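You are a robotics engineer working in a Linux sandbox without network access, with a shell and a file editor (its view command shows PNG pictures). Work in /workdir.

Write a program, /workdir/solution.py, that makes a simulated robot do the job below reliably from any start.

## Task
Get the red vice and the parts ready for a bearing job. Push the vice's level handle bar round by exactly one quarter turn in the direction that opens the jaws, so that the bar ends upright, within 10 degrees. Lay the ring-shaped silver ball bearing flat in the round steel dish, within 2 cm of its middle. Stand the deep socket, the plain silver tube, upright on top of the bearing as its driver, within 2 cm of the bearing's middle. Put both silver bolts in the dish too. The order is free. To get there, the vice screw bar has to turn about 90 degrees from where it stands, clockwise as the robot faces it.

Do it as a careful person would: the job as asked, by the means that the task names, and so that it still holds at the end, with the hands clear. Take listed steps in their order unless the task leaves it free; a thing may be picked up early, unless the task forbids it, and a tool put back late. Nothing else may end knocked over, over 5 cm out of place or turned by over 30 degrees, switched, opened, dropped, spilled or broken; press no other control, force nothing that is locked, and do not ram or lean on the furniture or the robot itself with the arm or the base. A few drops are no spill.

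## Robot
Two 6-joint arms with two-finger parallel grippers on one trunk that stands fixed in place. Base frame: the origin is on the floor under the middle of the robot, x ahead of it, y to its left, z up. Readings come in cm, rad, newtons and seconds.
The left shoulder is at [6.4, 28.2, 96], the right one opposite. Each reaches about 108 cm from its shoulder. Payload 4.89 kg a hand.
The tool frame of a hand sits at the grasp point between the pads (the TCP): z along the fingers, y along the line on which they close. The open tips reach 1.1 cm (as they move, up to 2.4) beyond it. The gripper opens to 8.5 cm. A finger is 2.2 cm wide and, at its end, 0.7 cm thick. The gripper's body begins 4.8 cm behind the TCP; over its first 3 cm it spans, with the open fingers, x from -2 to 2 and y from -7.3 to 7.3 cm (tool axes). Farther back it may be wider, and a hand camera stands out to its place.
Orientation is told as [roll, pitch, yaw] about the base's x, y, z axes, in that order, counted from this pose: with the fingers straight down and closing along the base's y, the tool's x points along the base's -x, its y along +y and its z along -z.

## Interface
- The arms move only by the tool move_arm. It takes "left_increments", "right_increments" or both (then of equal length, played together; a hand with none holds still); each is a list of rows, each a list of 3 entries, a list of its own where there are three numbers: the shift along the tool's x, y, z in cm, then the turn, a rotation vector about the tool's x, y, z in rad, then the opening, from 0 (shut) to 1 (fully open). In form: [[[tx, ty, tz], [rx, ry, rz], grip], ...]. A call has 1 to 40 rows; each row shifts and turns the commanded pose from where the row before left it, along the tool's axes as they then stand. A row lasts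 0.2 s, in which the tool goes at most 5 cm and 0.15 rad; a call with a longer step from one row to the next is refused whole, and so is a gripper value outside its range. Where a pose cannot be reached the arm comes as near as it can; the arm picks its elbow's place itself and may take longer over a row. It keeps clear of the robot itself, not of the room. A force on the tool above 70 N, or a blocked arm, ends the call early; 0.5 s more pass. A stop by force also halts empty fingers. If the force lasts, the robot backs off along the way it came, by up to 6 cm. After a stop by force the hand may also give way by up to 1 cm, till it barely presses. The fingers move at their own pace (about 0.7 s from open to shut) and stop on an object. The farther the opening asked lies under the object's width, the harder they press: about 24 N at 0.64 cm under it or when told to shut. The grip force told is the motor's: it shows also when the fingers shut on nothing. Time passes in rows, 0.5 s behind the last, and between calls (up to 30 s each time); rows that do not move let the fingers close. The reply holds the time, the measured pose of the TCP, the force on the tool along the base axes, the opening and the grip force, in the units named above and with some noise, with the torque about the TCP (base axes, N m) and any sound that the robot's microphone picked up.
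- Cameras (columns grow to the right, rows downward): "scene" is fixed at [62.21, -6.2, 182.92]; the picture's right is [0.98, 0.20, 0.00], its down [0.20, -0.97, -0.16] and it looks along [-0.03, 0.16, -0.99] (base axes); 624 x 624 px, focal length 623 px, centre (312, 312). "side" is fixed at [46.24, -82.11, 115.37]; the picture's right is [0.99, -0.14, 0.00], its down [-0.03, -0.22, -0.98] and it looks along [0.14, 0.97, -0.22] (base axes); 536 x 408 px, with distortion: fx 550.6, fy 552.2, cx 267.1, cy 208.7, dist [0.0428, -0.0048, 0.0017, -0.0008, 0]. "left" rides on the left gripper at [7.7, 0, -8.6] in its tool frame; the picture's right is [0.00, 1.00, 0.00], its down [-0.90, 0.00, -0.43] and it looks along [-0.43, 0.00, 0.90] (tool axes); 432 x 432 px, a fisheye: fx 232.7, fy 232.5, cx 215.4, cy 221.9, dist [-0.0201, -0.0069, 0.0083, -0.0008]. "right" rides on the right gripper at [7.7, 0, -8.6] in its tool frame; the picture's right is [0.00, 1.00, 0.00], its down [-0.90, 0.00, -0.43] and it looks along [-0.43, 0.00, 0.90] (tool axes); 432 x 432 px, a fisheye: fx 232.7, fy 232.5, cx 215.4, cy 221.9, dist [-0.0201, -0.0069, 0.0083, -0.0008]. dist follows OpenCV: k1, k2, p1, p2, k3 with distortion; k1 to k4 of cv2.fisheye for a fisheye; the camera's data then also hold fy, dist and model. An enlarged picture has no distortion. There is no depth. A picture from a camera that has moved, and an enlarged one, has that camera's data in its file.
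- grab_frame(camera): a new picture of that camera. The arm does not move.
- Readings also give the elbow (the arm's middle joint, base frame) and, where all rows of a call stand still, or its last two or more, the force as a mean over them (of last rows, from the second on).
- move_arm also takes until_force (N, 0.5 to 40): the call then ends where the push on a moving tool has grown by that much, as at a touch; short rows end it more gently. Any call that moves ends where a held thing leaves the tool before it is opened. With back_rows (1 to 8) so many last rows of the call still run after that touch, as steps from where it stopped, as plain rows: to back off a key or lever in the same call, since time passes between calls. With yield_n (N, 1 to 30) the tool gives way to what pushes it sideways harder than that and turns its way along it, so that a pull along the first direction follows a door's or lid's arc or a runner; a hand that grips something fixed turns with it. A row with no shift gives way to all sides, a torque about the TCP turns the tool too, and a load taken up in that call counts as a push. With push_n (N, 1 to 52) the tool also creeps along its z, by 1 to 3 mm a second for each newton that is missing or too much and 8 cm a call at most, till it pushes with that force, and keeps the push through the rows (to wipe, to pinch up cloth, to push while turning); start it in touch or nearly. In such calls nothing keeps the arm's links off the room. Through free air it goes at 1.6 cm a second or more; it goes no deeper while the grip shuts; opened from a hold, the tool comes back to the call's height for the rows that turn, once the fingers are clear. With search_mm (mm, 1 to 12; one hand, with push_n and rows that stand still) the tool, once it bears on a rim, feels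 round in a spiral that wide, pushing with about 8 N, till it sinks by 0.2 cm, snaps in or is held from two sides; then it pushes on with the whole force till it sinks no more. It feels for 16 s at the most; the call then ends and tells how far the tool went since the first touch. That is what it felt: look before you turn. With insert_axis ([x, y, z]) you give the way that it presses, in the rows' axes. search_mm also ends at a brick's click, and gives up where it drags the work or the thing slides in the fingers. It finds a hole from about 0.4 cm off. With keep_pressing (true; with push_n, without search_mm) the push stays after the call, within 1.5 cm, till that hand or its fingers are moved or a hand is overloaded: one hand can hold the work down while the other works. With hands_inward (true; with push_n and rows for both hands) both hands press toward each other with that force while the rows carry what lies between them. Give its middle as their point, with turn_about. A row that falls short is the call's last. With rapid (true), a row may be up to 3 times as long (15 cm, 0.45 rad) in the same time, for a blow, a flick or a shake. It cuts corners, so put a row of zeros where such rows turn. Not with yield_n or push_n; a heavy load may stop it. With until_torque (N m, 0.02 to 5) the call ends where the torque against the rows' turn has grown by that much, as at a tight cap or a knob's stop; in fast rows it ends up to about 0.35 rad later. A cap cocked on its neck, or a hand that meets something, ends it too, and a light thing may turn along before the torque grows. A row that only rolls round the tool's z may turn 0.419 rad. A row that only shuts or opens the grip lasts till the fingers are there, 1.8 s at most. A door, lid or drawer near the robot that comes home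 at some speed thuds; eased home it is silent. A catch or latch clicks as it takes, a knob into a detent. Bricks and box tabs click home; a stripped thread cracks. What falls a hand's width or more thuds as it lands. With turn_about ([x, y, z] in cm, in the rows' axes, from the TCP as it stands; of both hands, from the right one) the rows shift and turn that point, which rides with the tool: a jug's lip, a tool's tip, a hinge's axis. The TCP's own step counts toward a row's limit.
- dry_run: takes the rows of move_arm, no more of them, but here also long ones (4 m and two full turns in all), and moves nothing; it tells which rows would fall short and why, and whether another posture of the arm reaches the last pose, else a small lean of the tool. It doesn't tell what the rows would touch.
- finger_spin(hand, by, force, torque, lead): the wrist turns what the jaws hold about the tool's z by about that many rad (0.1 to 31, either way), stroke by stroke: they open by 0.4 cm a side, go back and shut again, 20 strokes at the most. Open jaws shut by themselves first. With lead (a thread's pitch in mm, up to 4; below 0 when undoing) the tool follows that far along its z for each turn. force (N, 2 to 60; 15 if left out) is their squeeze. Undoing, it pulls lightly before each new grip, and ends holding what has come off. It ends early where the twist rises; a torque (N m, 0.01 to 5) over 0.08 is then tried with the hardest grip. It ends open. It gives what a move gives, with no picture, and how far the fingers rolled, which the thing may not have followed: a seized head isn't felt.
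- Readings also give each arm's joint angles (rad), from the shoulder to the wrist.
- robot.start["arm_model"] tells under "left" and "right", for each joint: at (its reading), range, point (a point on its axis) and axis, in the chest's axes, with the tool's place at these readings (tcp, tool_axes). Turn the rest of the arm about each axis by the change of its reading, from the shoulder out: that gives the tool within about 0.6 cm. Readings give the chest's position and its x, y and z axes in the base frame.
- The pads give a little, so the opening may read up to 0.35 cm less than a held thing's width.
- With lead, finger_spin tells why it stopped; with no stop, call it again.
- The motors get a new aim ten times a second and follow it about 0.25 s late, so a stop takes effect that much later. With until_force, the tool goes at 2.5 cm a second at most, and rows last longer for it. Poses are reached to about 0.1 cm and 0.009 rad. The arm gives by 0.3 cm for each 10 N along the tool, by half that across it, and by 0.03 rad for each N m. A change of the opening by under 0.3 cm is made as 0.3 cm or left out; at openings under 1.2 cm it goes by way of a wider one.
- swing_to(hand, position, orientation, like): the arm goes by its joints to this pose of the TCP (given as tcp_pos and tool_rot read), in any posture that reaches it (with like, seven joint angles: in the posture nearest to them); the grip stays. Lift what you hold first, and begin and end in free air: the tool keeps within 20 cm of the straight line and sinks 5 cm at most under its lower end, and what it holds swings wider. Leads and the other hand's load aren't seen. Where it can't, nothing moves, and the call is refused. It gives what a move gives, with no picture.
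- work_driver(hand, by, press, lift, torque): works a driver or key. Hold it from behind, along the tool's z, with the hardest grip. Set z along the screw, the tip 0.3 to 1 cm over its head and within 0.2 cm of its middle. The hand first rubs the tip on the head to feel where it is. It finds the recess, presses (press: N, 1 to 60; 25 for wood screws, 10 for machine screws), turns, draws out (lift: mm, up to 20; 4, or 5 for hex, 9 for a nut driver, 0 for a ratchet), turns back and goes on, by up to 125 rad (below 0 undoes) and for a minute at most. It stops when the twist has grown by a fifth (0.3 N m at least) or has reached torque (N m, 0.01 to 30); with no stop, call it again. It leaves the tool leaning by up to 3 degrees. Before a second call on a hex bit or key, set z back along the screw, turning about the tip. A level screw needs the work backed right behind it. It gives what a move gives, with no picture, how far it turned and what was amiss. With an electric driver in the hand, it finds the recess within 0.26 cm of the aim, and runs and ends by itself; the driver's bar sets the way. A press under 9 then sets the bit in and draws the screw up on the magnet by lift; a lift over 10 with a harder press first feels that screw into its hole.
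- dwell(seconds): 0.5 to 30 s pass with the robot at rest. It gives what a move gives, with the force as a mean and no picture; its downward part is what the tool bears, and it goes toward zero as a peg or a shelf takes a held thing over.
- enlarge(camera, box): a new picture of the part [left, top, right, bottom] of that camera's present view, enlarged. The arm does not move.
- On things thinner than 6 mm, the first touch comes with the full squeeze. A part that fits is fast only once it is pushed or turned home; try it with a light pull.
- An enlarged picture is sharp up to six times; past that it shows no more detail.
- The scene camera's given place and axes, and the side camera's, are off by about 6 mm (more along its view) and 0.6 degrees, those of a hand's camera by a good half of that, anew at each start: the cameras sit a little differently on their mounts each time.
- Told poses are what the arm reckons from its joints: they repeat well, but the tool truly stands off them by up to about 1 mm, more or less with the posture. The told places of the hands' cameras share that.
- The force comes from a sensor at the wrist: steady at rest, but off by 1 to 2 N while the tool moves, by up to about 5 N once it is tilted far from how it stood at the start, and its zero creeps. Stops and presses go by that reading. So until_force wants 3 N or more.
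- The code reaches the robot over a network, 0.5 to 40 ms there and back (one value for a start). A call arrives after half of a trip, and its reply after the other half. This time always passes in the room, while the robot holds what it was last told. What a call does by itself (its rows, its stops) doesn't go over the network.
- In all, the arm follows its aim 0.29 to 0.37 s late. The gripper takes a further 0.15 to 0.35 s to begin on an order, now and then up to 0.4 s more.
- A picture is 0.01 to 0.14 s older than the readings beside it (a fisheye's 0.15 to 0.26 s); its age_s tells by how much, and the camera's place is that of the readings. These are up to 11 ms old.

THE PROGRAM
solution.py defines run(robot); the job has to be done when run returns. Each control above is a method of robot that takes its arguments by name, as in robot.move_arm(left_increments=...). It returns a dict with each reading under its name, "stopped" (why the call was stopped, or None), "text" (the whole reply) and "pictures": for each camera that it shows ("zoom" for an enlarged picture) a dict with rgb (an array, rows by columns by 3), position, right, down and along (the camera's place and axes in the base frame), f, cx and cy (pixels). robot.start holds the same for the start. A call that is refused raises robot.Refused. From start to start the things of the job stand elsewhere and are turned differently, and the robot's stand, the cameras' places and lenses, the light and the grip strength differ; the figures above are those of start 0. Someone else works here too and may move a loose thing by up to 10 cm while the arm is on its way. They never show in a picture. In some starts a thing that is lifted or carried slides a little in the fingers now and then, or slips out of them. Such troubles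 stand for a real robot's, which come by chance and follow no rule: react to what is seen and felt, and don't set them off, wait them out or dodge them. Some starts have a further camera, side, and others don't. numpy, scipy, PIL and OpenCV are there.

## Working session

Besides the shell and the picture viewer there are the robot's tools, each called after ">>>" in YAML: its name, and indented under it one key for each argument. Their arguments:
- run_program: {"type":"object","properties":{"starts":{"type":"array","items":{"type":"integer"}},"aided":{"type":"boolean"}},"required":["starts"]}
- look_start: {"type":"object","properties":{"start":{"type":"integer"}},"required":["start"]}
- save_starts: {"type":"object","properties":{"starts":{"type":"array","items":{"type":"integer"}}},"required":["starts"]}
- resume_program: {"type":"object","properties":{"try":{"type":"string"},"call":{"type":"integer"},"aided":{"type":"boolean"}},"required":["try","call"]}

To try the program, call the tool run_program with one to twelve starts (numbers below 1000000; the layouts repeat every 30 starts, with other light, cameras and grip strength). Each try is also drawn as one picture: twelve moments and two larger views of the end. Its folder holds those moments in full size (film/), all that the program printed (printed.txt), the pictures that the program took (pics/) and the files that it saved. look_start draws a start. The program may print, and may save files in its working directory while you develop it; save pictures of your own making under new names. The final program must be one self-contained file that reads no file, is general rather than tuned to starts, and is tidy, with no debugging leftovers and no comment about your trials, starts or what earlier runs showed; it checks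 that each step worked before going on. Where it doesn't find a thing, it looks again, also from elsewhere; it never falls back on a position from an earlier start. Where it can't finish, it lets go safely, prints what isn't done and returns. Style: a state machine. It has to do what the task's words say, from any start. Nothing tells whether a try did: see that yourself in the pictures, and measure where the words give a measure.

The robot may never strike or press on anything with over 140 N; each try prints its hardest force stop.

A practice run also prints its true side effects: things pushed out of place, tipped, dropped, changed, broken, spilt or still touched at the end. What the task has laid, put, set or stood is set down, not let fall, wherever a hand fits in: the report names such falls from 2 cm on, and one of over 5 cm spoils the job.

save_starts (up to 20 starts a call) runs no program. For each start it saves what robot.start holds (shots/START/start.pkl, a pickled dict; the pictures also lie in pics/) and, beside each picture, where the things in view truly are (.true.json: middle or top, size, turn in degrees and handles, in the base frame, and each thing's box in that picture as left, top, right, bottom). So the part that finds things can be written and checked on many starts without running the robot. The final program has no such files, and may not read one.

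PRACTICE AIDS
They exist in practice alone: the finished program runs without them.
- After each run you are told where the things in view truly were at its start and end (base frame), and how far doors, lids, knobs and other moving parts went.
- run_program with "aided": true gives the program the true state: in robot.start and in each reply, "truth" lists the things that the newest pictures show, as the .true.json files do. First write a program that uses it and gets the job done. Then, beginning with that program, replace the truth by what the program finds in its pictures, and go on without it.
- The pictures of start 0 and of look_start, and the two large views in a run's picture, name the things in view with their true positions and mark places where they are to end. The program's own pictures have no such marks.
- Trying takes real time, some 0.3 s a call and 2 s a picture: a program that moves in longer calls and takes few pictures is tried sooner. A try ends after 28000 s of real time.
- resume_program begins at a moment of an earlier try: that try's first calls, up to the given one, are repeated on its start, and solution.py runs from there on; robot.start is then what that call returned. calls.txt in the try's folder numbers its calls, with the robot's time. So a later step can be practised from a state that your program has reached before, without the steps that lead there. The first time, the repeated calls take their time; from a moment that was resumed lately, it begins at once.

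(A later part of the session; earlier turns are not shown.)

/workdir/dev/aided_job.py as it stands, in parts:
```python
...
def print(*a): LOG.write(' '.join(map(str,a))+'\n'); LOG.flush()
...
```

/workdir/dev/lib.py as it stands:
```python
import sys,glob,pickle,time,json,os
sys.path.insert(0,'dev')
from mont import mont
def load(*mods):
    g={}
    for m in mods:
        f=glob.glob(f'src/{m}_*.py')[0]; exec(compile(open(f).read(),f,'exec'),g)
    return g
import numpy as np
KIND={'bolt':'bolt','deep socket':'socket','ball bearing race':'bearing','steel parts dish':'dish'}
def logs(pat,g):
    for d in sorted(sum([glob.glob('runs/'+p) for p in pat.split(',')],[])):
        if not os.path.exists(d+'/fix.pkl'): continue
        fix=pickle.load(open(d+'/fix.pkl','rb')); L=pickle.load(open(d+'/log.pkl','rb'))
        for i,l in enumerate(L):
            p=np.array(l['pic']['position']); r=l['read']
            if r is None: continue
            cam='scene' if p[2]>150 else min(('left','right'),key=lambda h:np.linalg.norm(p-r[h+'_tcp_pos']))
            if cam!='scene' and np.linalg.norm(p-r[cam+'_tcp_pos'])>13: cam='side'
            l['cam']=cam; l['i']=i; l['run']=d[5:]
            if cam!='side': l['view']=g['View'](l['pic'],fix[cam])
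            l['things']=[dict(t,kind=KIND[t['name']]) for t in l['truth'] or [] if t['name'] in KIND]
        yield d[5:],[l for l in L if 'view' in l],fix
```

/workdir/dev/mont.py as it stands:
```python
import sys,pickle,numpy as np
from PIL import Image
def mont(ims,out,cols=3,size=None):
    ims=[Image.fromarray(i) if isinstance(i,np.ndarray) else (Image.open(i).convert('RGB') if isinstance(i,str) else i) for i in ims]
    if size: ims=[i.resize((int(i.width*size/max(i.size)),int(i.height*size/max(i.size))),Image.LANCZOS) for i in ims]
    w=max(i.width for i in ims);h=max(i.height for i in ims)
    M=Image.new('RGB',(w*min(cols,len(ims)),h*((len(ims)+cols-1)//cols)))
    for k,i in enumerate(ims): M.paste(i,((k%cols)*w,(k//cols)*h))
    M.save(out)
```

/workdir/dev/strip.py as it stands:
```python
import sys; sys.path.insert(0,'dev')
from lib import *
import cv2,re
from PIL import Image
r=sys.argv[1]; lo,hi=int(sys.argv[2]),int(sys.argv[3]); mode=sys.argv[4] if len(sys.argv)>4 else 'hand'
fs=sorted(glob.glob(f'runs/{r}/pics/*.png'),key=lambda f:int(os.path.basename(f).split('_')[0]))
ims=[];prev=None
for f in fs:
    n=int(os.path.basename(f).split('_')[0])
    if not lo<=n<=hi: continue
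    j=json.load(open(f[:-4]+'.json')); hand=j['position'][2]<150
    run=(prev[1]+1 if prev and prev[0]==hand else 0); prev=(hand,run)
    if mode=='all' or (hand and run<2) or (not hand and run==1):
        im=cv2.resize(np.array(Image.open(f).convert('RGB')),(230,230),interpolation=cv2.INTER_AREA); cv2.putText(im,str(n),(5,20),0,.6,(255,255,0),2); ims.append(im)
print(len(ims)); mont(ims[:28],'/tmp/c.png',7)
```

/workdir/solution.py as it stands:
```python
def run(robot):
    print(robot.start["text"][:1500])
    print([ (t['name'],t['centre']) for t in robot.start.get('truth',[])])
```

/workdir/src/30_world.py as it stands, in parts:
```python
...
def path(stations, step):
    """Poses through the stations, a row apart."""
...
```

>>> resume_program:
  try: "022_start28"
  call: 111

```text
start 28: the program ran to its end; ended at 209 s after 0 calls; force stops 0; side effects: bolt was dropped, not set down; bolt was let fall 6 cm into its place; picture: runs/023_start28/film.png
truly, at the start (base frame, cm): vice screw bar middle [55.0, 17.0, 84.6], turned to 0.0 degrees (shut 0.0, open 200.0); ball bearing race middle [87.3, -16.9, 80.6], turned -109.0 degrees; steel parts dish middle [82.9, 18.7, 82.1], turned -99.0 degrees; deep socket middle [72.5, -1.5, 83.0], turned -133.0 degrees; bolt middle [90.1, 0.8, 80.9], turned 26.0 degrees; bolt middle [79.4, 4.3, 80.9], turned -1.0 degrees; vice jaw middle [62.5, 17.0, 87.0], slid to 0.0 (shut 0.0, open 8.0); bench grinder plug middle [64.9, 34.5, 88.5], turned 90.0 degrees; bench grinder cord middle [71.3, 38.9, 81.2]
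truly, at the end (base frame, cm): vice screw bar middle [54.8, 17.0, 84.6], turned to 90.6 degrees (shut 0.0, open 200.0); ball bearing race middle [87.3, -16.9, 80.6], turned -109.0 degrees; steel parts dish middle [82.9, 18.7, 82.1], turned -99.0 degrees; deep socket middle [72.5, -1.5, 83.0], turned -133.0 degrees; bolt middle [85.7, 11.9, 80.6], turned 16.0 degrees; bolt middle [82.0, 22.0, 82.3], turned 15.0 degrees; vice jaw middle [62.3, 17.0, 87.0], slid to 0.15 (shut 0.0, open 8.0); shop scale tare button middle [109.0, 9.8, 86.4], slid to -0.0 (shut 0.0, open 0.2); bench grinder plug middle [64.9, 34.5, 88.5], turned 90.0 degrees; bench grinder cord middle [71.3, 38.9, 81.2]; shop scale middle [115.0, -4.5, 101.0], turned 180.0 degrees; bench grinder wheels middle [83.0, 55.0, 92.5], turned to 0.0 degrees (shut 0.0, open 180.0); pine block middle [121.0, 32.0, 81.7], turned -164.0 degrees; wire brush middle [119.0, 46.5, 82.0], turned -172.0 degrees
truly, parts that move: vice screw bar turns from 0 (shut) to 200 (open) degrees: 0 at the start, 0 to 90.6 on the way, 90.6 at the end; vice jaw slides from 0 (shut) to 80 (open) mm: 0 at the start, 0 to 1.5 on the way, 1.5 at the end; bench grinder wheels turns from 0 (shut) to 180 (open) degrees: 0 at the start, 0 to 0 on the way, 0 at the end; shop scale tare button slides from 0 (shut) to 2 (open) mm: -0 at the start, -0 to -0 on the way, -0 at the end
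time_s: 209.0
left_tcp_pos: [84.76, 14.2, 89.15]
left_tool_rot: [0.194, 0.171, -2.621]
left_force: [0.2, -0.5, 0.0]
left_torque: [0.04, 0.02, 0.02]
left_width: 0.0
left_finger_force: 21.8
left_joint angles: [0.164, 0.801, 0.0, 1.178, 2.234, 1.527, -2.468]
left_elbow: [36.02, 36.3, 125.59]
right_tcp_pos: [50.0, -42.02, 113.93]
right_tool_rot: [-0.004, 0.0, -0.003]
right_force: [-0.2, -1.4, 1.4]
right_torque: [0.16, -0.04, 0.02]
right_width: 8.51
right_finger_force: 0.0
right_joint angles: [-0.307, -0.171, 0.0, 1.735, 1.566, 1.574, -0.304]
right_elbow: [-0.7, -39.11, 137.88]
left joints allow a turn about the tool's z of: [0.524, -5.411]
chest position: [0.0, -0.02, 95.99]
chest axes: [[1.0, -0.0001, 0.0], [0.0001, 1.0, 0.0001], [0.0, -0.0001, 1.0]]
stopped in row 9 (left hand): the held thing left the tool; the commanded pose is now the measured one
[]
```

>>> save_starts:
  starts: [22,23,52,53,82,83,112,113,142,143]

```text
shots/22: start.pkl, pics/000_scene.true.json, pics/000_right.true.json, pics/000_left.true.json, pics/000_side.true.json
shots/23: start.pkl, pics/000_scene.true.json, pics/000_right.true.json, pics/000_left.true.json, pics/000_side.true.json
shots/52: start.pkl, pics/000_scene.true.json, pics/000_right.true.json, pics/000_left.true.json, pics/000_side.true.json
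shots/53: start.pkl, pics/000_scene.true.json, pics/000_right.true.json, pics/000_left.true.json, pics/000_side.true.json
shots/82: start.pkl, pics/000_scene.true.json, pics/000_right.true.json, pics/000_left.true.json, pics/000_side.true.json
shots/83: start.pkl, pics/000_scene.true.json, pics/000_right.true.json, pics/000_left.true.json, pics/000_side.true.json
shots/112: start.pkl, pics/000_scene.true.json, pics/000_right.true.json, pics/000_left.true.json, pics/000_side.true.json
shots/113: start.pkl, pics/000_scene.true.json, pics/000_right.true.json, pics/000_left.true.json, pics/000_side.true.json
shots/142: start.pkl, pics/000_scene.true.json, pics/000_right.true.json, pics/000_left.true.json, pics/000_side.true.json
shots/143: start.pkl, pics/000_scene.true.json, pics/000_right.true.json, pics/000_left.true.json, pics/000_side.true.json
```

```bash
cd /workdir && cp dev/solution_022.py solution.py && python dev/strip.py 022_start24 40 900
```

```text
54
```

View /workdir/runs/022_start24/film.png

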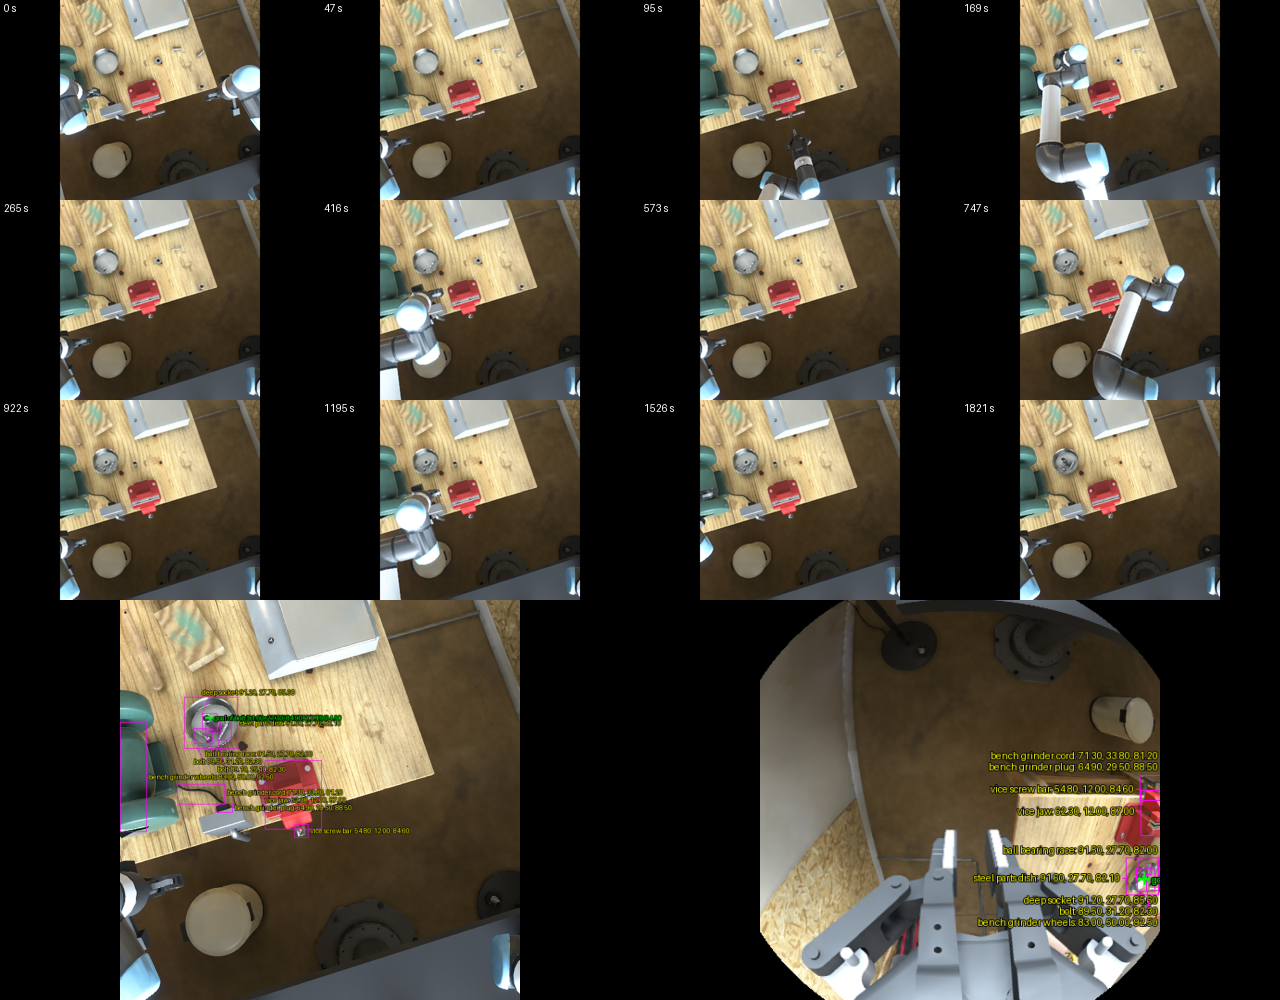

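```bash
cd /workdir && python - <<'E'
import sys; sys.path.insert(0,'dev')
from lib import *
import cv2
from PIL import Image
r='022_start24'
fs=sorted(glob.glob(f'runs/{r}/pics/*.png'),key=lambda f:int(os.path.basename(f).split('_')[0]))
J=[json.load(open(f[:-4]+'.json')) for f in fs]; N=[int(os.path.basename(f).split('_')[0]) for f in fs]
ims=[]
for i,(f,j) in enumerate(zip(fs,J)):
    low=j['position'][2]<112
    dish=j['position'][2]>150 and i>2 and J[i-1]['position'][2]>150 and J[i-2]['position'][2]<150
    if N[i]>80 and (low or dish):
        im=cv2.resize(np.array(Image.open(f).convert('RGB')),(200,200),interpolation=cv2.INTER_AREA); cv2.putText(im,str(N[i]),(5,20),0,.6,(255,255,0),2); ims.append(im)
print(len(ims)); mont(ims[:56],'/tmp/c.png',8)
E
```

```text
52
```

View /tmp/c.png

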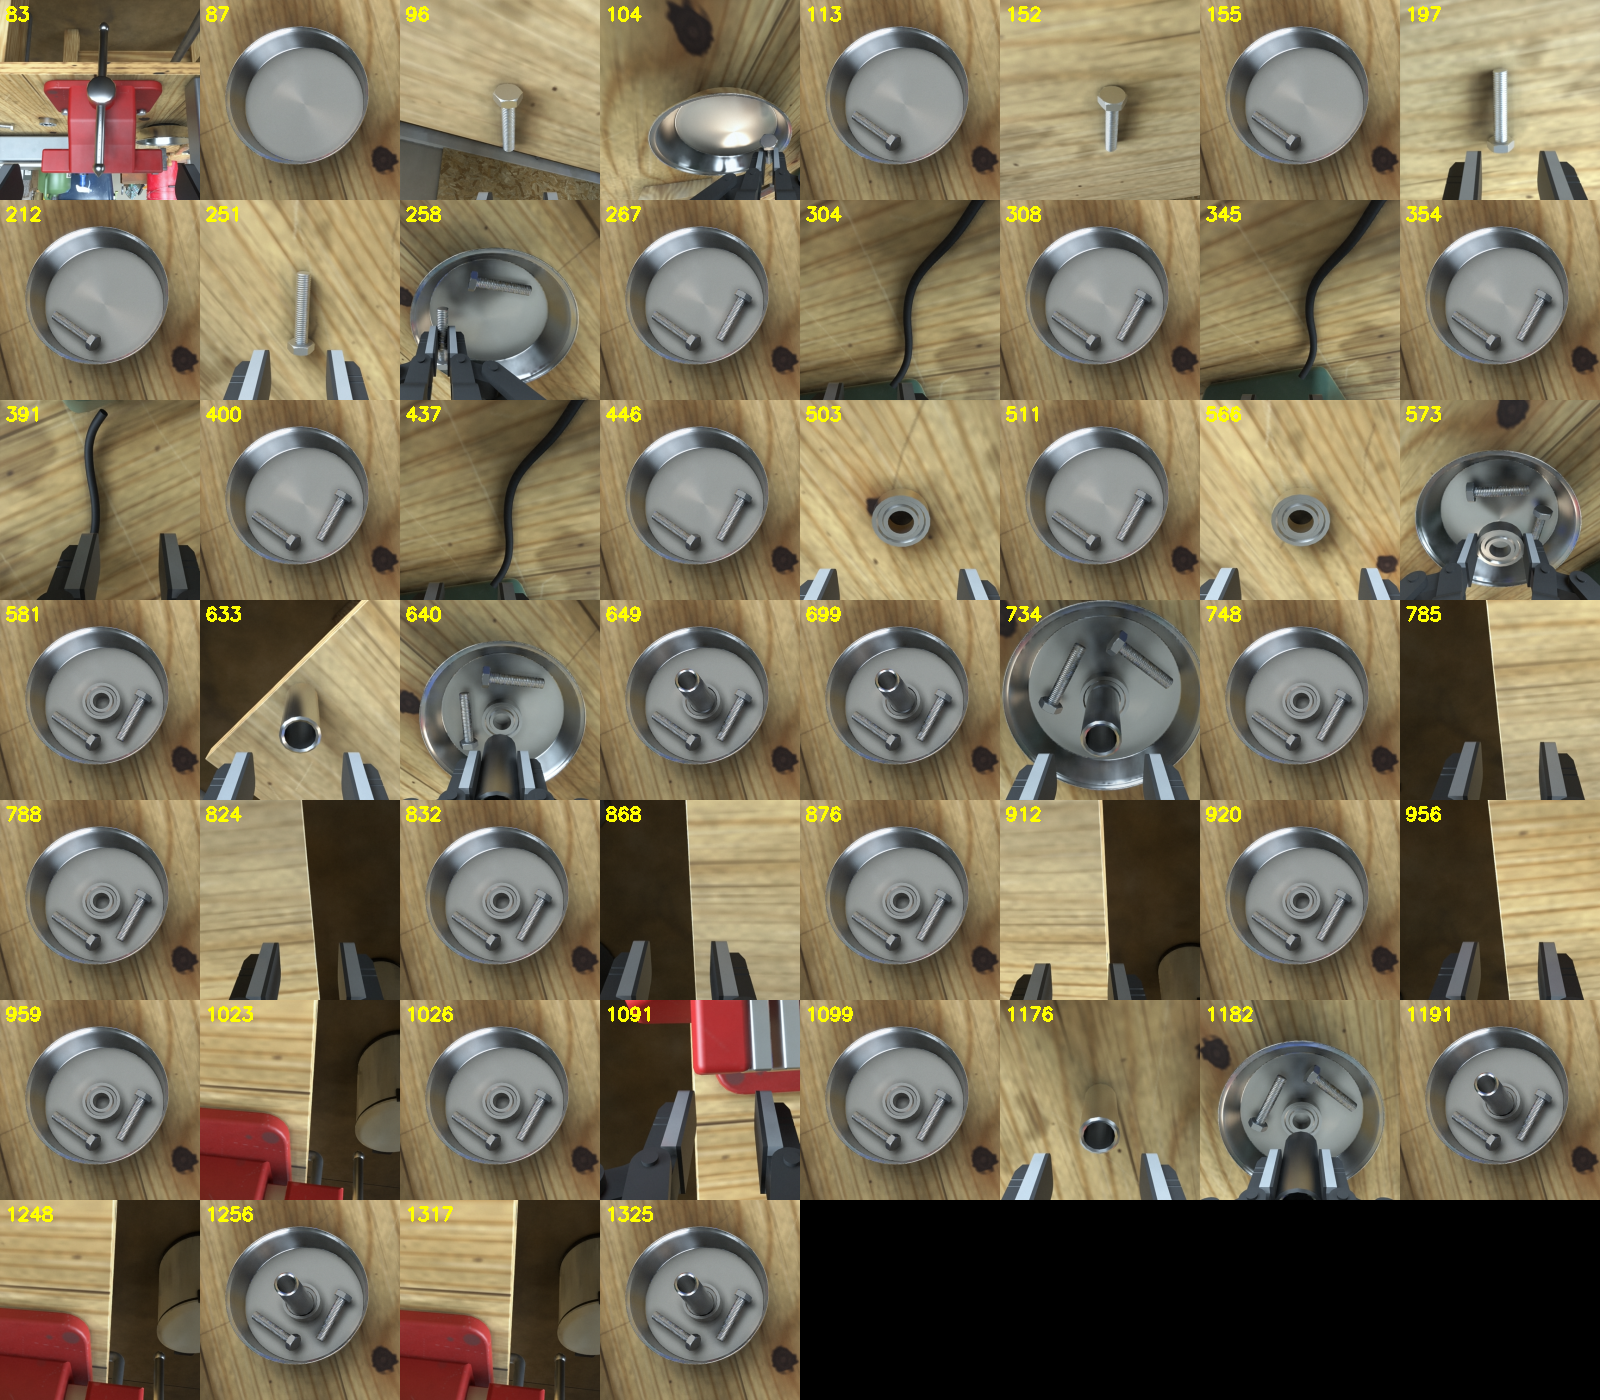

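```bash
cd /workdir && python - <<'E'
import sys; sys.path.insert(0,'dev')
from lib import *
import cv2
ims=[]
for s in (22,23,52,53,82,83,112,113,142,143):
    S=pickle.load(open(f'shots/{s}/start.pkl','rb')); P=S['pictures']
    sc=P['scene']; p=np.array(sc['position']); a=np.array(sc['along'])
    print(s,list(P),'scene',sc['position'],'hits',np.round((p+a*(80-p[2])/a[2])[:2]),'f',sc['f'],S['left_tcp_pos'],S['right_tcp_pos'],S['left_tool_rot'],S['chest position'],np.round(S['arm_model']['left']['point'][0],1))
    if s<30: ims+=[cv2.resize(P[k]['rgb'],(420,420)) for k in ('scene','left','right','side')]
for s in range(20):
    S=pickle.load(open(f'shots/{s}/start.pkl','rb')); sc=S['pictures']['scene']; p=np.array(sc['position']); a=np.array(sc['along'])
    print(np.round((p+a*(80-p[2])/a[2])[:2]).astype(int),end=' ')
mont(ims,'/tmp/c.png',4)
T={}
for s in (22,23,52,53,82,83,112,113,142,143):
  if s%2:
    for f in glob.glob(f'shots/{s}/pics/*.true.json'):
        j=json.load(open(f))
        for t in (j if isinstance(j,list) else j.get('things',j)): T.setdefault(t['name'],t)
for n,t in T.items(): print(n,t.get('centre'),t.get('size'),t.get('yaw'))
E
```

```text
22 ['scene', 'right', 'left', 'side'] scene [ 79.33  -9.74 185.96] hits [ 48. -37.] f 619.7 [55.85, -4.49, 105.98] [38.48, -49.47, 106.11] [0.0, 0.002, 0.0] [-0.0, -0.01, 96.01] [ 6. 42.  0.]
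23 ['scene', 'right', 'left', 'side'] scene [ 36.98 -19.42 187.71] hits [61. -3.] f 681.0 [62.03, 28.85, 108.62] [64.14, -37.1, 106.66] [0.0, 0.001, 0.0] [0.0, 0.01, 95.99] [ 6. 42.  0.]
52 ['scene', 'right', 'left', 'side'] scene [ 60.01 -29.35 192.8 ] hits [ 51. -34.] f 638.6 [47.27, -3.88, 113.09] [36.9, -51.74, 114.49] [0.0, 0.0, 0.0] [0.0, -0.01, 96.0] [ 6. 42.  0.]
53 ['scene', 'right', 'left', 'side'] scene [ 40.59   2.89 190.07] hits [ 49. -12.] f 535.4 [52.78, 18.85, 114.42] [56.48, -31.93, 112.22] [0.0, 0.0, 0.0] [-0.01, 0.0, 95.99] [ 6. 42.  0.]
82 ['scene', 'right', 'left', 'side'] scene [ 55.79 -23.39 192.4 ] hits [ 56. -41.] f 588.6 [55.47, -8.11, 103.71] [49.81, -62.61, 107.85] [0.0, 0.0, 0.0] [0.01, -0.01, 95.99] [ 6. 42.  0.]
83 ['scene', 'right', 'left', 'side'] scene [ 19.15  -4.6  187.38] hits [45. -3.] f 644.2 [52.2, 20.42, 113.28] [60.45, -22.87, 109.41] [0.0, -0.001, 0.0] [0.01, -0.02, 96.0] [ 6. 42.  0.]
112 ['scene', 'right', 'left', 'side'] scene [ 82.4  -33.4  188.77] hits [ 56. -35.] f 555.7 [47.24, -3.96, 110.53] [41.11, -50.61, 114.44] [0.0, 0.0, 0.0] [-0.0, -0.0, 96.0] [ 6. 42.  0.]
113 ['scene', 'right', 'left', 'side'] scene [ 58.62  -5.86 191.36] hits [41. -3.] f 519.3 [52.95, 18.31, 112.49] [60.97, -22.06, 110.29] [0.0, 0.0, 0.0] [0.02, 0.0, 96.01] [ 6. 42.  0.]
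142 ['scene', 'right', 'left', 'side'] scene [ 56.38 -29.16 192.95] hits [ 55. -39.] f 584.7 [47.11, -5.52, 111.56] [35.23, -47.9, 113.83] [0.0, 0.0, 0.0] [-0.0, 0.01, 96.02] [ 6. 42.  0.]
143 ['scene', 'right', 'left', 'side'] scene [ 47.04 -13.46 189.48] hits [43. -8.] f 504.7 [53.02, 18.14, 111.7] [57.87, -34.07, 107.03] [0.0, 0.0, 0.0] [0.01, -0.01, 95.99] [ 6. 42.  0.]
[59 10] [61 -1] [64  3] [59 -4] [65 -5] [60  0] [56  7] [ 55 -11] [51  7] [ 59 -13] [63 -2] [60 -8] [65 -3] [69 -8] [61  2] [68 10] [67  5] [60  1] [73  5] [59  4] vice screw bar [72.0, 15.0, 84.6] None None
ball bearing race [68.7, -6.9, 80.6] [4.0, 3.9, 1.2] -175.0
steel parts dish [80.3, -17.6, 82.1] [15.0, 14.6, 4.2] -93.0
deep socket [51.8, 0.6, 83.0] [2.5, 2.5, 6.0] -162.0
bolt [33.9, -21.5, 80.9] [5.8, 2.0, 1.7] 51.0
shop scale tare button [64.9, -39.0, 86.4] None None
shop scale [50.5, -45.0, 101.0] [32.0, 36.0, 42.0] 90.0
vice jaw [72.0, 7.6, 87.0] None None
charger power key [61.5, -70.2, 91.5] None None
pine block [87.0, -51.0, 81.7] [20.0, 12.0, 3.5] 106.0
bench grinder plug [89.5, 5.2, 88.5] [3.6, 4.0, 4.3] 0.0
sanding block [76.5, -69.0, 81.5] [11.0, 6.2, 3.0] 140.0
battery charger [60.0, -75.0, 86.3] [17.0, 12.0, 12.6] 90.0
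charger fan [60.0, -78.8, 91.8] None None
```

View /tmp/c.png

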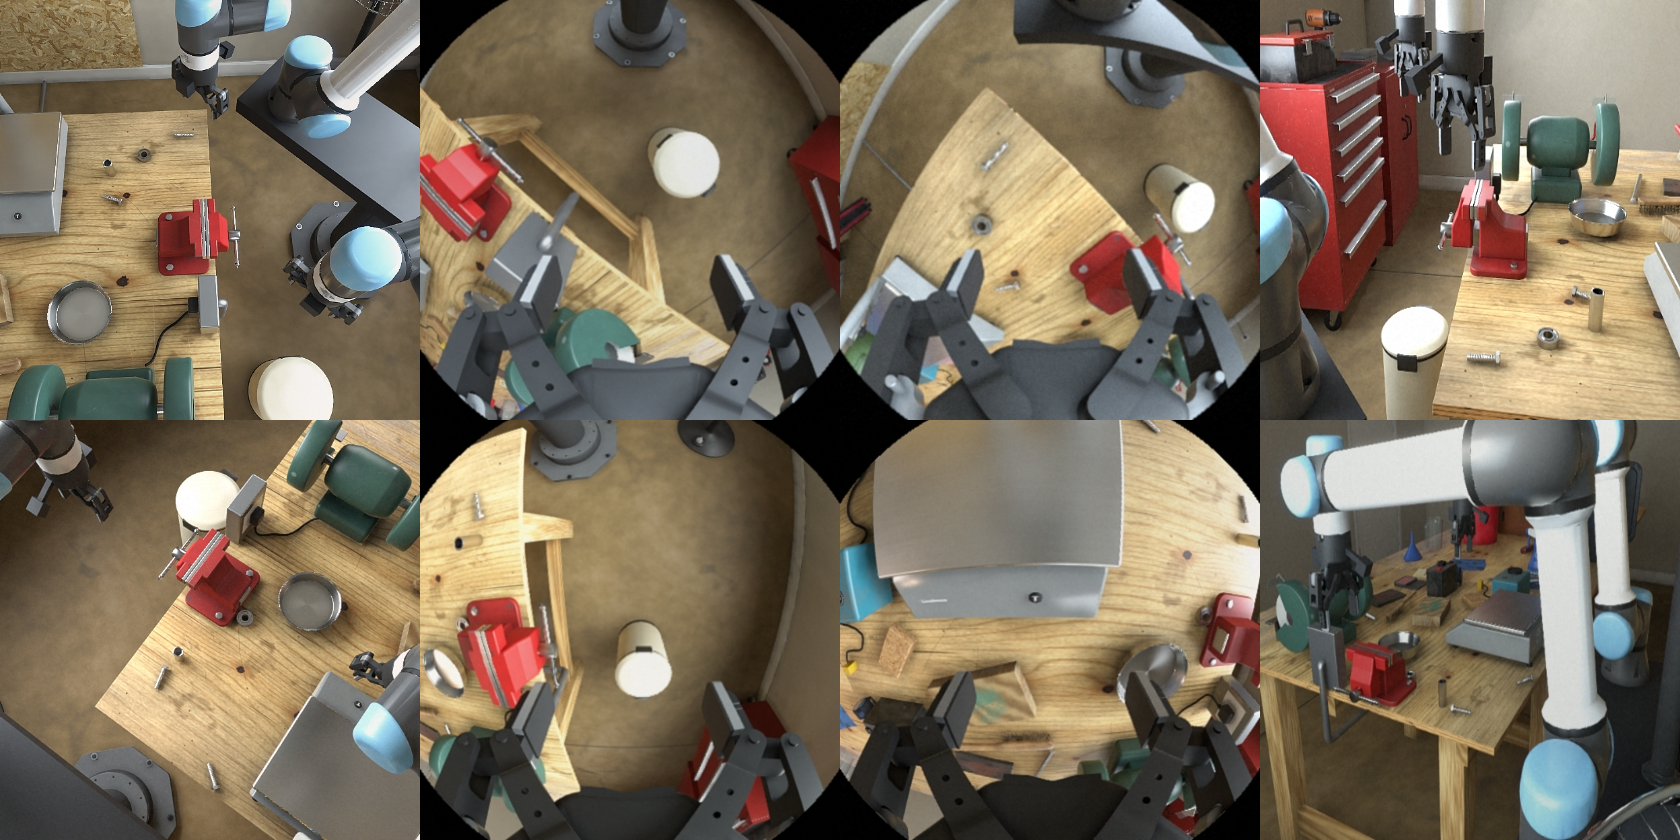

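```bash
cd /workdir; ls; ls src dev; wc -l src/*.py; cat src/00_head.py src/10_camera.py
```

```text
dev
pics
runs
shots
solution.py
src
start0
dev:
a.png
acc.py
aided_job.py
b.png
base.py
brief.py
build.sh
c.png
cal.py
clut.py
core.py
dishpics.py
ed.py
env.py
inj_collect.py
inj_drop.py
lib.py
m0.png
m12.png
m16.png
m4.png
m8.png
marks.py
meas.py
mkfix.py
mont.py
p1.py
p2.py
scores.py
seq.py
show.py
solution_022.py
strip.py
summ.py
t1.py
t10.py
t11.py
t12.py
t2.py
t20.py
t21.py
t22.py
t23.py
t24.py
t3.py
t30.py
t31.py
t32.py
t33.py
t34.py
t35.py
t4.py
t40.py
t5.py
t6.py
t7.py
t8.py
t9.py
trace.py
view_tmp.py

src:
00_head.py
10_camera.py
30_world.py
40_plan.py
50_eyes.py
60_job.py
  106 src/00_head.py
  123 src/10_camera.py
  356 src/30_world.py
  323 src/40_plan.py
  320 src/50_eyes.py
  413 src/60_job.py
 1641 total
"""Get the vice and the parts ready for a bearing job.

A state machine (class Job) calibrates the cameras on the bench's grain, pushes the vice's bar
round and then moves one part at a time, looking at the whole bench again after each, until the
pictures show the job done.

Units are cm, rad and N. A pose is [x, y, z, roll, pitch, yaw] of a TCP in the base frame.
"""
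from collections import Counter
from dataclasses import dataclass, field, replace
from enum import Enum, auto
from functools import lru_cache
from itertools import product

import cv2
import numpy as np
from scipy import ndimage
from scipy.optimize import least_squares
from scipy.spatial import KDTree
from scipy.spatial.transform import Rotation

# Sizes of the things of the job.
BEARING_RADIUS, BEARING_HEIGHT = 2.0, 1.2
SOCKET_RADIUS, SOCKET_LENGTH = 1.25, 6.0
BOLT_LENGTH, SHANK_RADIUS, HEAD_RADIUS, HEAD_LENGTH, BOLT_AXIS_HEIGHT = 5.8, 0.5, 0.98, 0.7, 0.85
DISH_RADIUS, DISH_HEIGHT, DISH_FLOOR_RADIUS, DISH_FLOOR_HEIGHT = 7.6, 4.2, 6.3, 1.4
BAR_HALF_LENGTH, BAR_RADIUS, BAR_HEIGHT, HUB_RADIUS = 7.6, 0.45, 4.6, 1.3
# The vice as blocks from the middle of its bar: (from, to) along the screw, half width, top above the bench.
VICE_BLOCKS = [(6.5, 19.3, 7.6, 1.6), (15.0, 17.6, 7.3, 2.4), (10.0, 19.8, 4.1, 7.4), (4.4, 10.0, 7.4, 11.7),
               (1.7, 12.5, 4.1, 11.7), (-1.4, 1.7, 1.4, 13.0)]
CLUTTER_HEIGHTS = (9.5, 14.5)  # least and most that is assumed of other things; only the grinder stands higher
GRINDER_HEIGHT = 22.5
WANTED = {"bolt": 2, "bearing": 1, "socket": 1}

FULL_OPENING = 8.5
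WIDEST_ANGLE = 1.05  # off its axis that a camera is used
UP = np.array([0.0, 0.0, 1.0])


# ---------------------------------------------------------------------------------------------
# Geometry

def axes_of(poses):
    """The tool's x, y and z axes (columns) at one pose or many."""
    angles = np.asarray(poses, float)[..., 3:]
    return Rotation.from_euler("xyz", angles).as_matrix() @ np.diag([-1.0, 1.0, -1.0])


def level(heading):
    """The level unit vector(s) with this heading."""
    return np.stack([np.cos(heading), np.sin(heading), np.zeros_like(heading, float)], -1)


def heading_of(vector):
    return np.arctan2(vector[..., 1], vector[..., 0])


def wrapped(angle):
    return (angle + np.pi) % (2 * np.pi) - np.pi


def apart(a, b):
    """Distance in the plane of the bench."""
    return np.linalg.norm(np.asarray(a)[..., :2] - np.asarray(b)[..., :2], axis=-1)


def moved(pose, shift):
    return np.asarray(pose, float) + np.r_[shift, 0, 0, 0]


def combinations(*choices):
    """Every combination of the choices, as one array for each."""
    return np.array(list(product(*choices)), float).T


def unit(vector):
    return vector / (np.linalg.norm(vector) + 1e-9)


def ring(centre, axis, radius, towards=None, spread=np.pi):
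    """A circle as rows [point, tangent], or its arc that spreads so far to either side of a direction."""
    first = np.linalg.svd(axis[None])[2][1] if towards is None else unit(towards - (towards @ axis) * axis)
    second = np.cross(axis, first)
    turn = np.linspace(-spread, spread, 4 + int(20 * spread * radius))[:, None]
    return np.c_[centre + radius * (np.cos(turn) * first + np.sin(turn) * second),
                 np.cos(turn) * second - np.sin(turn) * first]


def line(start, end):
    """A straight line as rows [point, tangent]."""
    points = np.linspace(start, end, 2 + int(10 * np.linalg.norm(end - start)))
    return np.c_[points, np.tile(unit(end - start), (len(points), 1))]


def flanks(start, end, radius, eye):
    """The two straight edges of a cylinder's outline."""
    side = radius * unit(np.cross(end - start, eye - start))
    return np.r_[line(start + side, end + side), line(start - side, end - side)]


def rims(start, end, radius, eye):
    """What the eye sees of the circles at a cylinder's ends."""
    axis = unit(end - start)
    spreads = [np.pi if facing > 0 else np.pi / 2 for facing in ((start - eye) @ axis, (eye - end) @ axis)]
    return np.concatenate([ring(centre, axis, radius, eye - centre, spread)
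                           for centre, spread in zip((start, end), spreads)])


# ---------------------------------------------------------------------------------------------
# Cameras

class View:
    """A picture and its camera. The fix (shift, rotation vector) corrects the camera's told place."""

    def __init__(self, picture, fix=np.zeros(6), blind=None):
        self.picture, self.rgb = picture, picture["rgb"]
        self.usable = np.pad(np.ones(np.subtract(self.rgb.shape[:2], 4), bool), 2)
        if blind is not None:
            self.usable &= ~blind
        told = np.array([picture["right"], picture["down"], picture["along"]], float)
        self.position = picture["position"] + fix[:3] @ told
        self.axes = Rotation.from_rotvec(fix[3:]).as_matrix().T @ told

    def pixels(self, points):
        """Column and row of each point; far outside the picture if it is not in front of the camera."""
        picture = self.picture
        x, y, z = np.moveaxis((points - self.position) @ self.axes.T, -1, 0)
        off_axis = np.arctan2(np.hypot(x, y), z)
        if picture.get("model") == "fisheye":
            scale = off_axis * np.polyval([*picture["dist"][::-1], 1], off_axis ** 2) / (np.hypot(x, y) + 1e-9)
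        else:
            scale = 1 / np.maximum(z, 1e-3)
        pixels = np.stack([picture["f"] * scale * x + picture["cx"],
                           picture.get("fy", picture["f"]) * scale * y + picture["cy"]], -1) - 0.5
        return np.where(off_axis[..., None] < WIDEST_ANGLE, pixels, -1e4)

    def shows(self, points, mask=True):
        """Which points are in the picture, and within the mask if there is one."""
        pixels = np.clip(np.round(self.pixels(points)).astype(int), 0, np.array(self.usable.shape[::-1]) - 1)
        return (self.usable & mask)[pixels[..., 1], pixels[..., 0]]

    def sharpness(self, point):
        """Pixels to a cm at this point."""
        return self.picture["f"] / np.linalg.norm(point - self.position)

    def on_plane(self, points, origin, normal=UP):
        """Where the rays through the points meet a plane."""
        rays = points - self.position
        return self.position + rays * (((origin - self.position) @ normal) / (rays @ normal))[..., None]

    def colours(self, points, scale):
        """The picture at a grid of points, smoothed to suit that many points to a cm."""
        blur = 0.4 * self.sharpness(points.mean((0, 1))) / scale
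        image = self.rgb.astype(np.float32)
        if blur > 0.5:
            image = cv2.GaussianBlur(image, (0, 0), blur)
        return cv2.remap(image, self.pixels(points).astype(np.float32), None, cv2.INTER_LINEAR,
                         borderMode=cv2.BORDER_REPLICATE)


def grid_round(centre, half, scale, plane=np.eye(3)):
    """A grid of points round the centre; its columns go along the plane's first axis, its rows along the second."""
    columns, rows = np.round(np.broadcast_to(half, 2) * scale)
    steps = np.stack(np.meshgrid(np.arange(-columns, columns + 1), np.arange(-rows, rows + 1)), -1)
    return centre + steps @ plane[:2] / scale


def grain_features(view, centre, half):
    """Marks in the bench's grain: their places, their rays in the camera's axes and their descriptors."""
    scale = 8
    grid = grid_round(centre, half, scale)
    grey = np.log(view.colours(grid, 2 * scale).sum(2) + 10)
    grain = cv2.GaussianBlur(grey, (0, 0), 1) - cv2.GaussianBlur(grey, (0, 0), 12)
    grain = np.clip(128 + 500 * grain, 0, 255).astype(np.uint8)
    sift = cv2.SIFT_create(contrastThreshold=0.02)
    found = sift.detect(grain, cv2.erode(view.shows(grid).astype(np.uint8), np.ones((9, 9))))
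    marks, descriptors = sift.compute(grain, [cv2.KeyPoint(*mark.pt, mark.size, 0, mark.response, mark.octave)
                                              for mark in {mark.pt: mark for mark in found}.values()])
    places = grid[0, 0] + np.array([[*mark.pt, 0.25] for mark in marks]).reshape(-1, 3) / scale - 0.25 / scale
    return places, (places - view.position) @ view.axes.T, descriptors


class Calibration:
    """The cameras' fixes and the bench's height that make pictures from many places agree on its grain."""
    CAMERAS = ("left", "right", "scene")
    SPREAD = np.repeat([0.3, 0.005, 0.3, 0.005, 0.6, 0.01], 3)  # of the fixes

    def __init__(self, shots, centre, half):
        self.shots, self.pairs = shots, []
        self.values = np.r_[np.zeros(18), centre[2]]
        features = [grain_features(View(picture), centre, half) for _, picture in shots]
        for i, j in zip(*np.triu_indices(len(shots), 1)):
            (places, rays, marks), (other_places, other_rays, other_marks) = features[i], features[j]
            if shots[i][0] == shots[j][0] == "scene" or min(len(places), len(other_places)) < 5:
                continue
            matches = [(a.queryIdx, a.trainIdx) for a, b in cv2.BFMatcher().knnMatch(marks, other_marks, 2)
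                       if a.distance < 0.7 * b.distance and apart(places[a.queryIdx], other_places[a.trainIdx]) < 6]
            if matches:
                first, second = np.transpose(matches)
                self.pairs.append((i, j, rays[first], other_rays[second]))

    @property
    def height(self):
        return self.values[18]

    def fix(self, camera):
        return self.values[6 * self.CAMERAS.index(camera):][:6]

    def places(self, values):
        """Where each mark lies according to the first and to the second picture that shows it."""
        views = [View(picture, values[6 * self.CAMERAS.index(camera):][:6]) for camera, picture in self.shots]
        return np.concatenate([[views[k].on_plane(views[k].position + rays @ views[k].axes, values[18] * UP)[:, :2]
                                for k, rays in ((i, first), (j, second))] for i, j, first, second in self.pairs], 1)

    def solve(self, height=None):
        """Fit the fixes, and the height unless it is given. Returns the marks on which the pictures agree."""
        def residuals(values, weights):
            gaps = np.subtract(*self.places(values)) * weights[:, None]
            height_error = 0 if height is None else values[18] - height
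            return np.r_[gaps.ravel() / 0.2, values[:18] / self.SPREAD, 500 * height_error]

        for tolerance in (2, 1, 0.5, 0.25, 0.12, 0.08, 0.08):
            weights = 1 / (1 + (apart(*self.places(self.values)) / tolerance) ** 2)
            fit = least_squares(residuals, self.values, args=[weights], x_scale=np.r_[self.SPREAD, 1], max_nfev=2)
            self.values = fit.x
        first, second = self.places(self.values)
        marks = first[apart(first, second) < 0.15]
        marks = marks[KDTree(marks).query_ball_point(marks, 3, return_length=True) > 5]
        return np.c_[marks, np.full(len(marks), self.height)]
```

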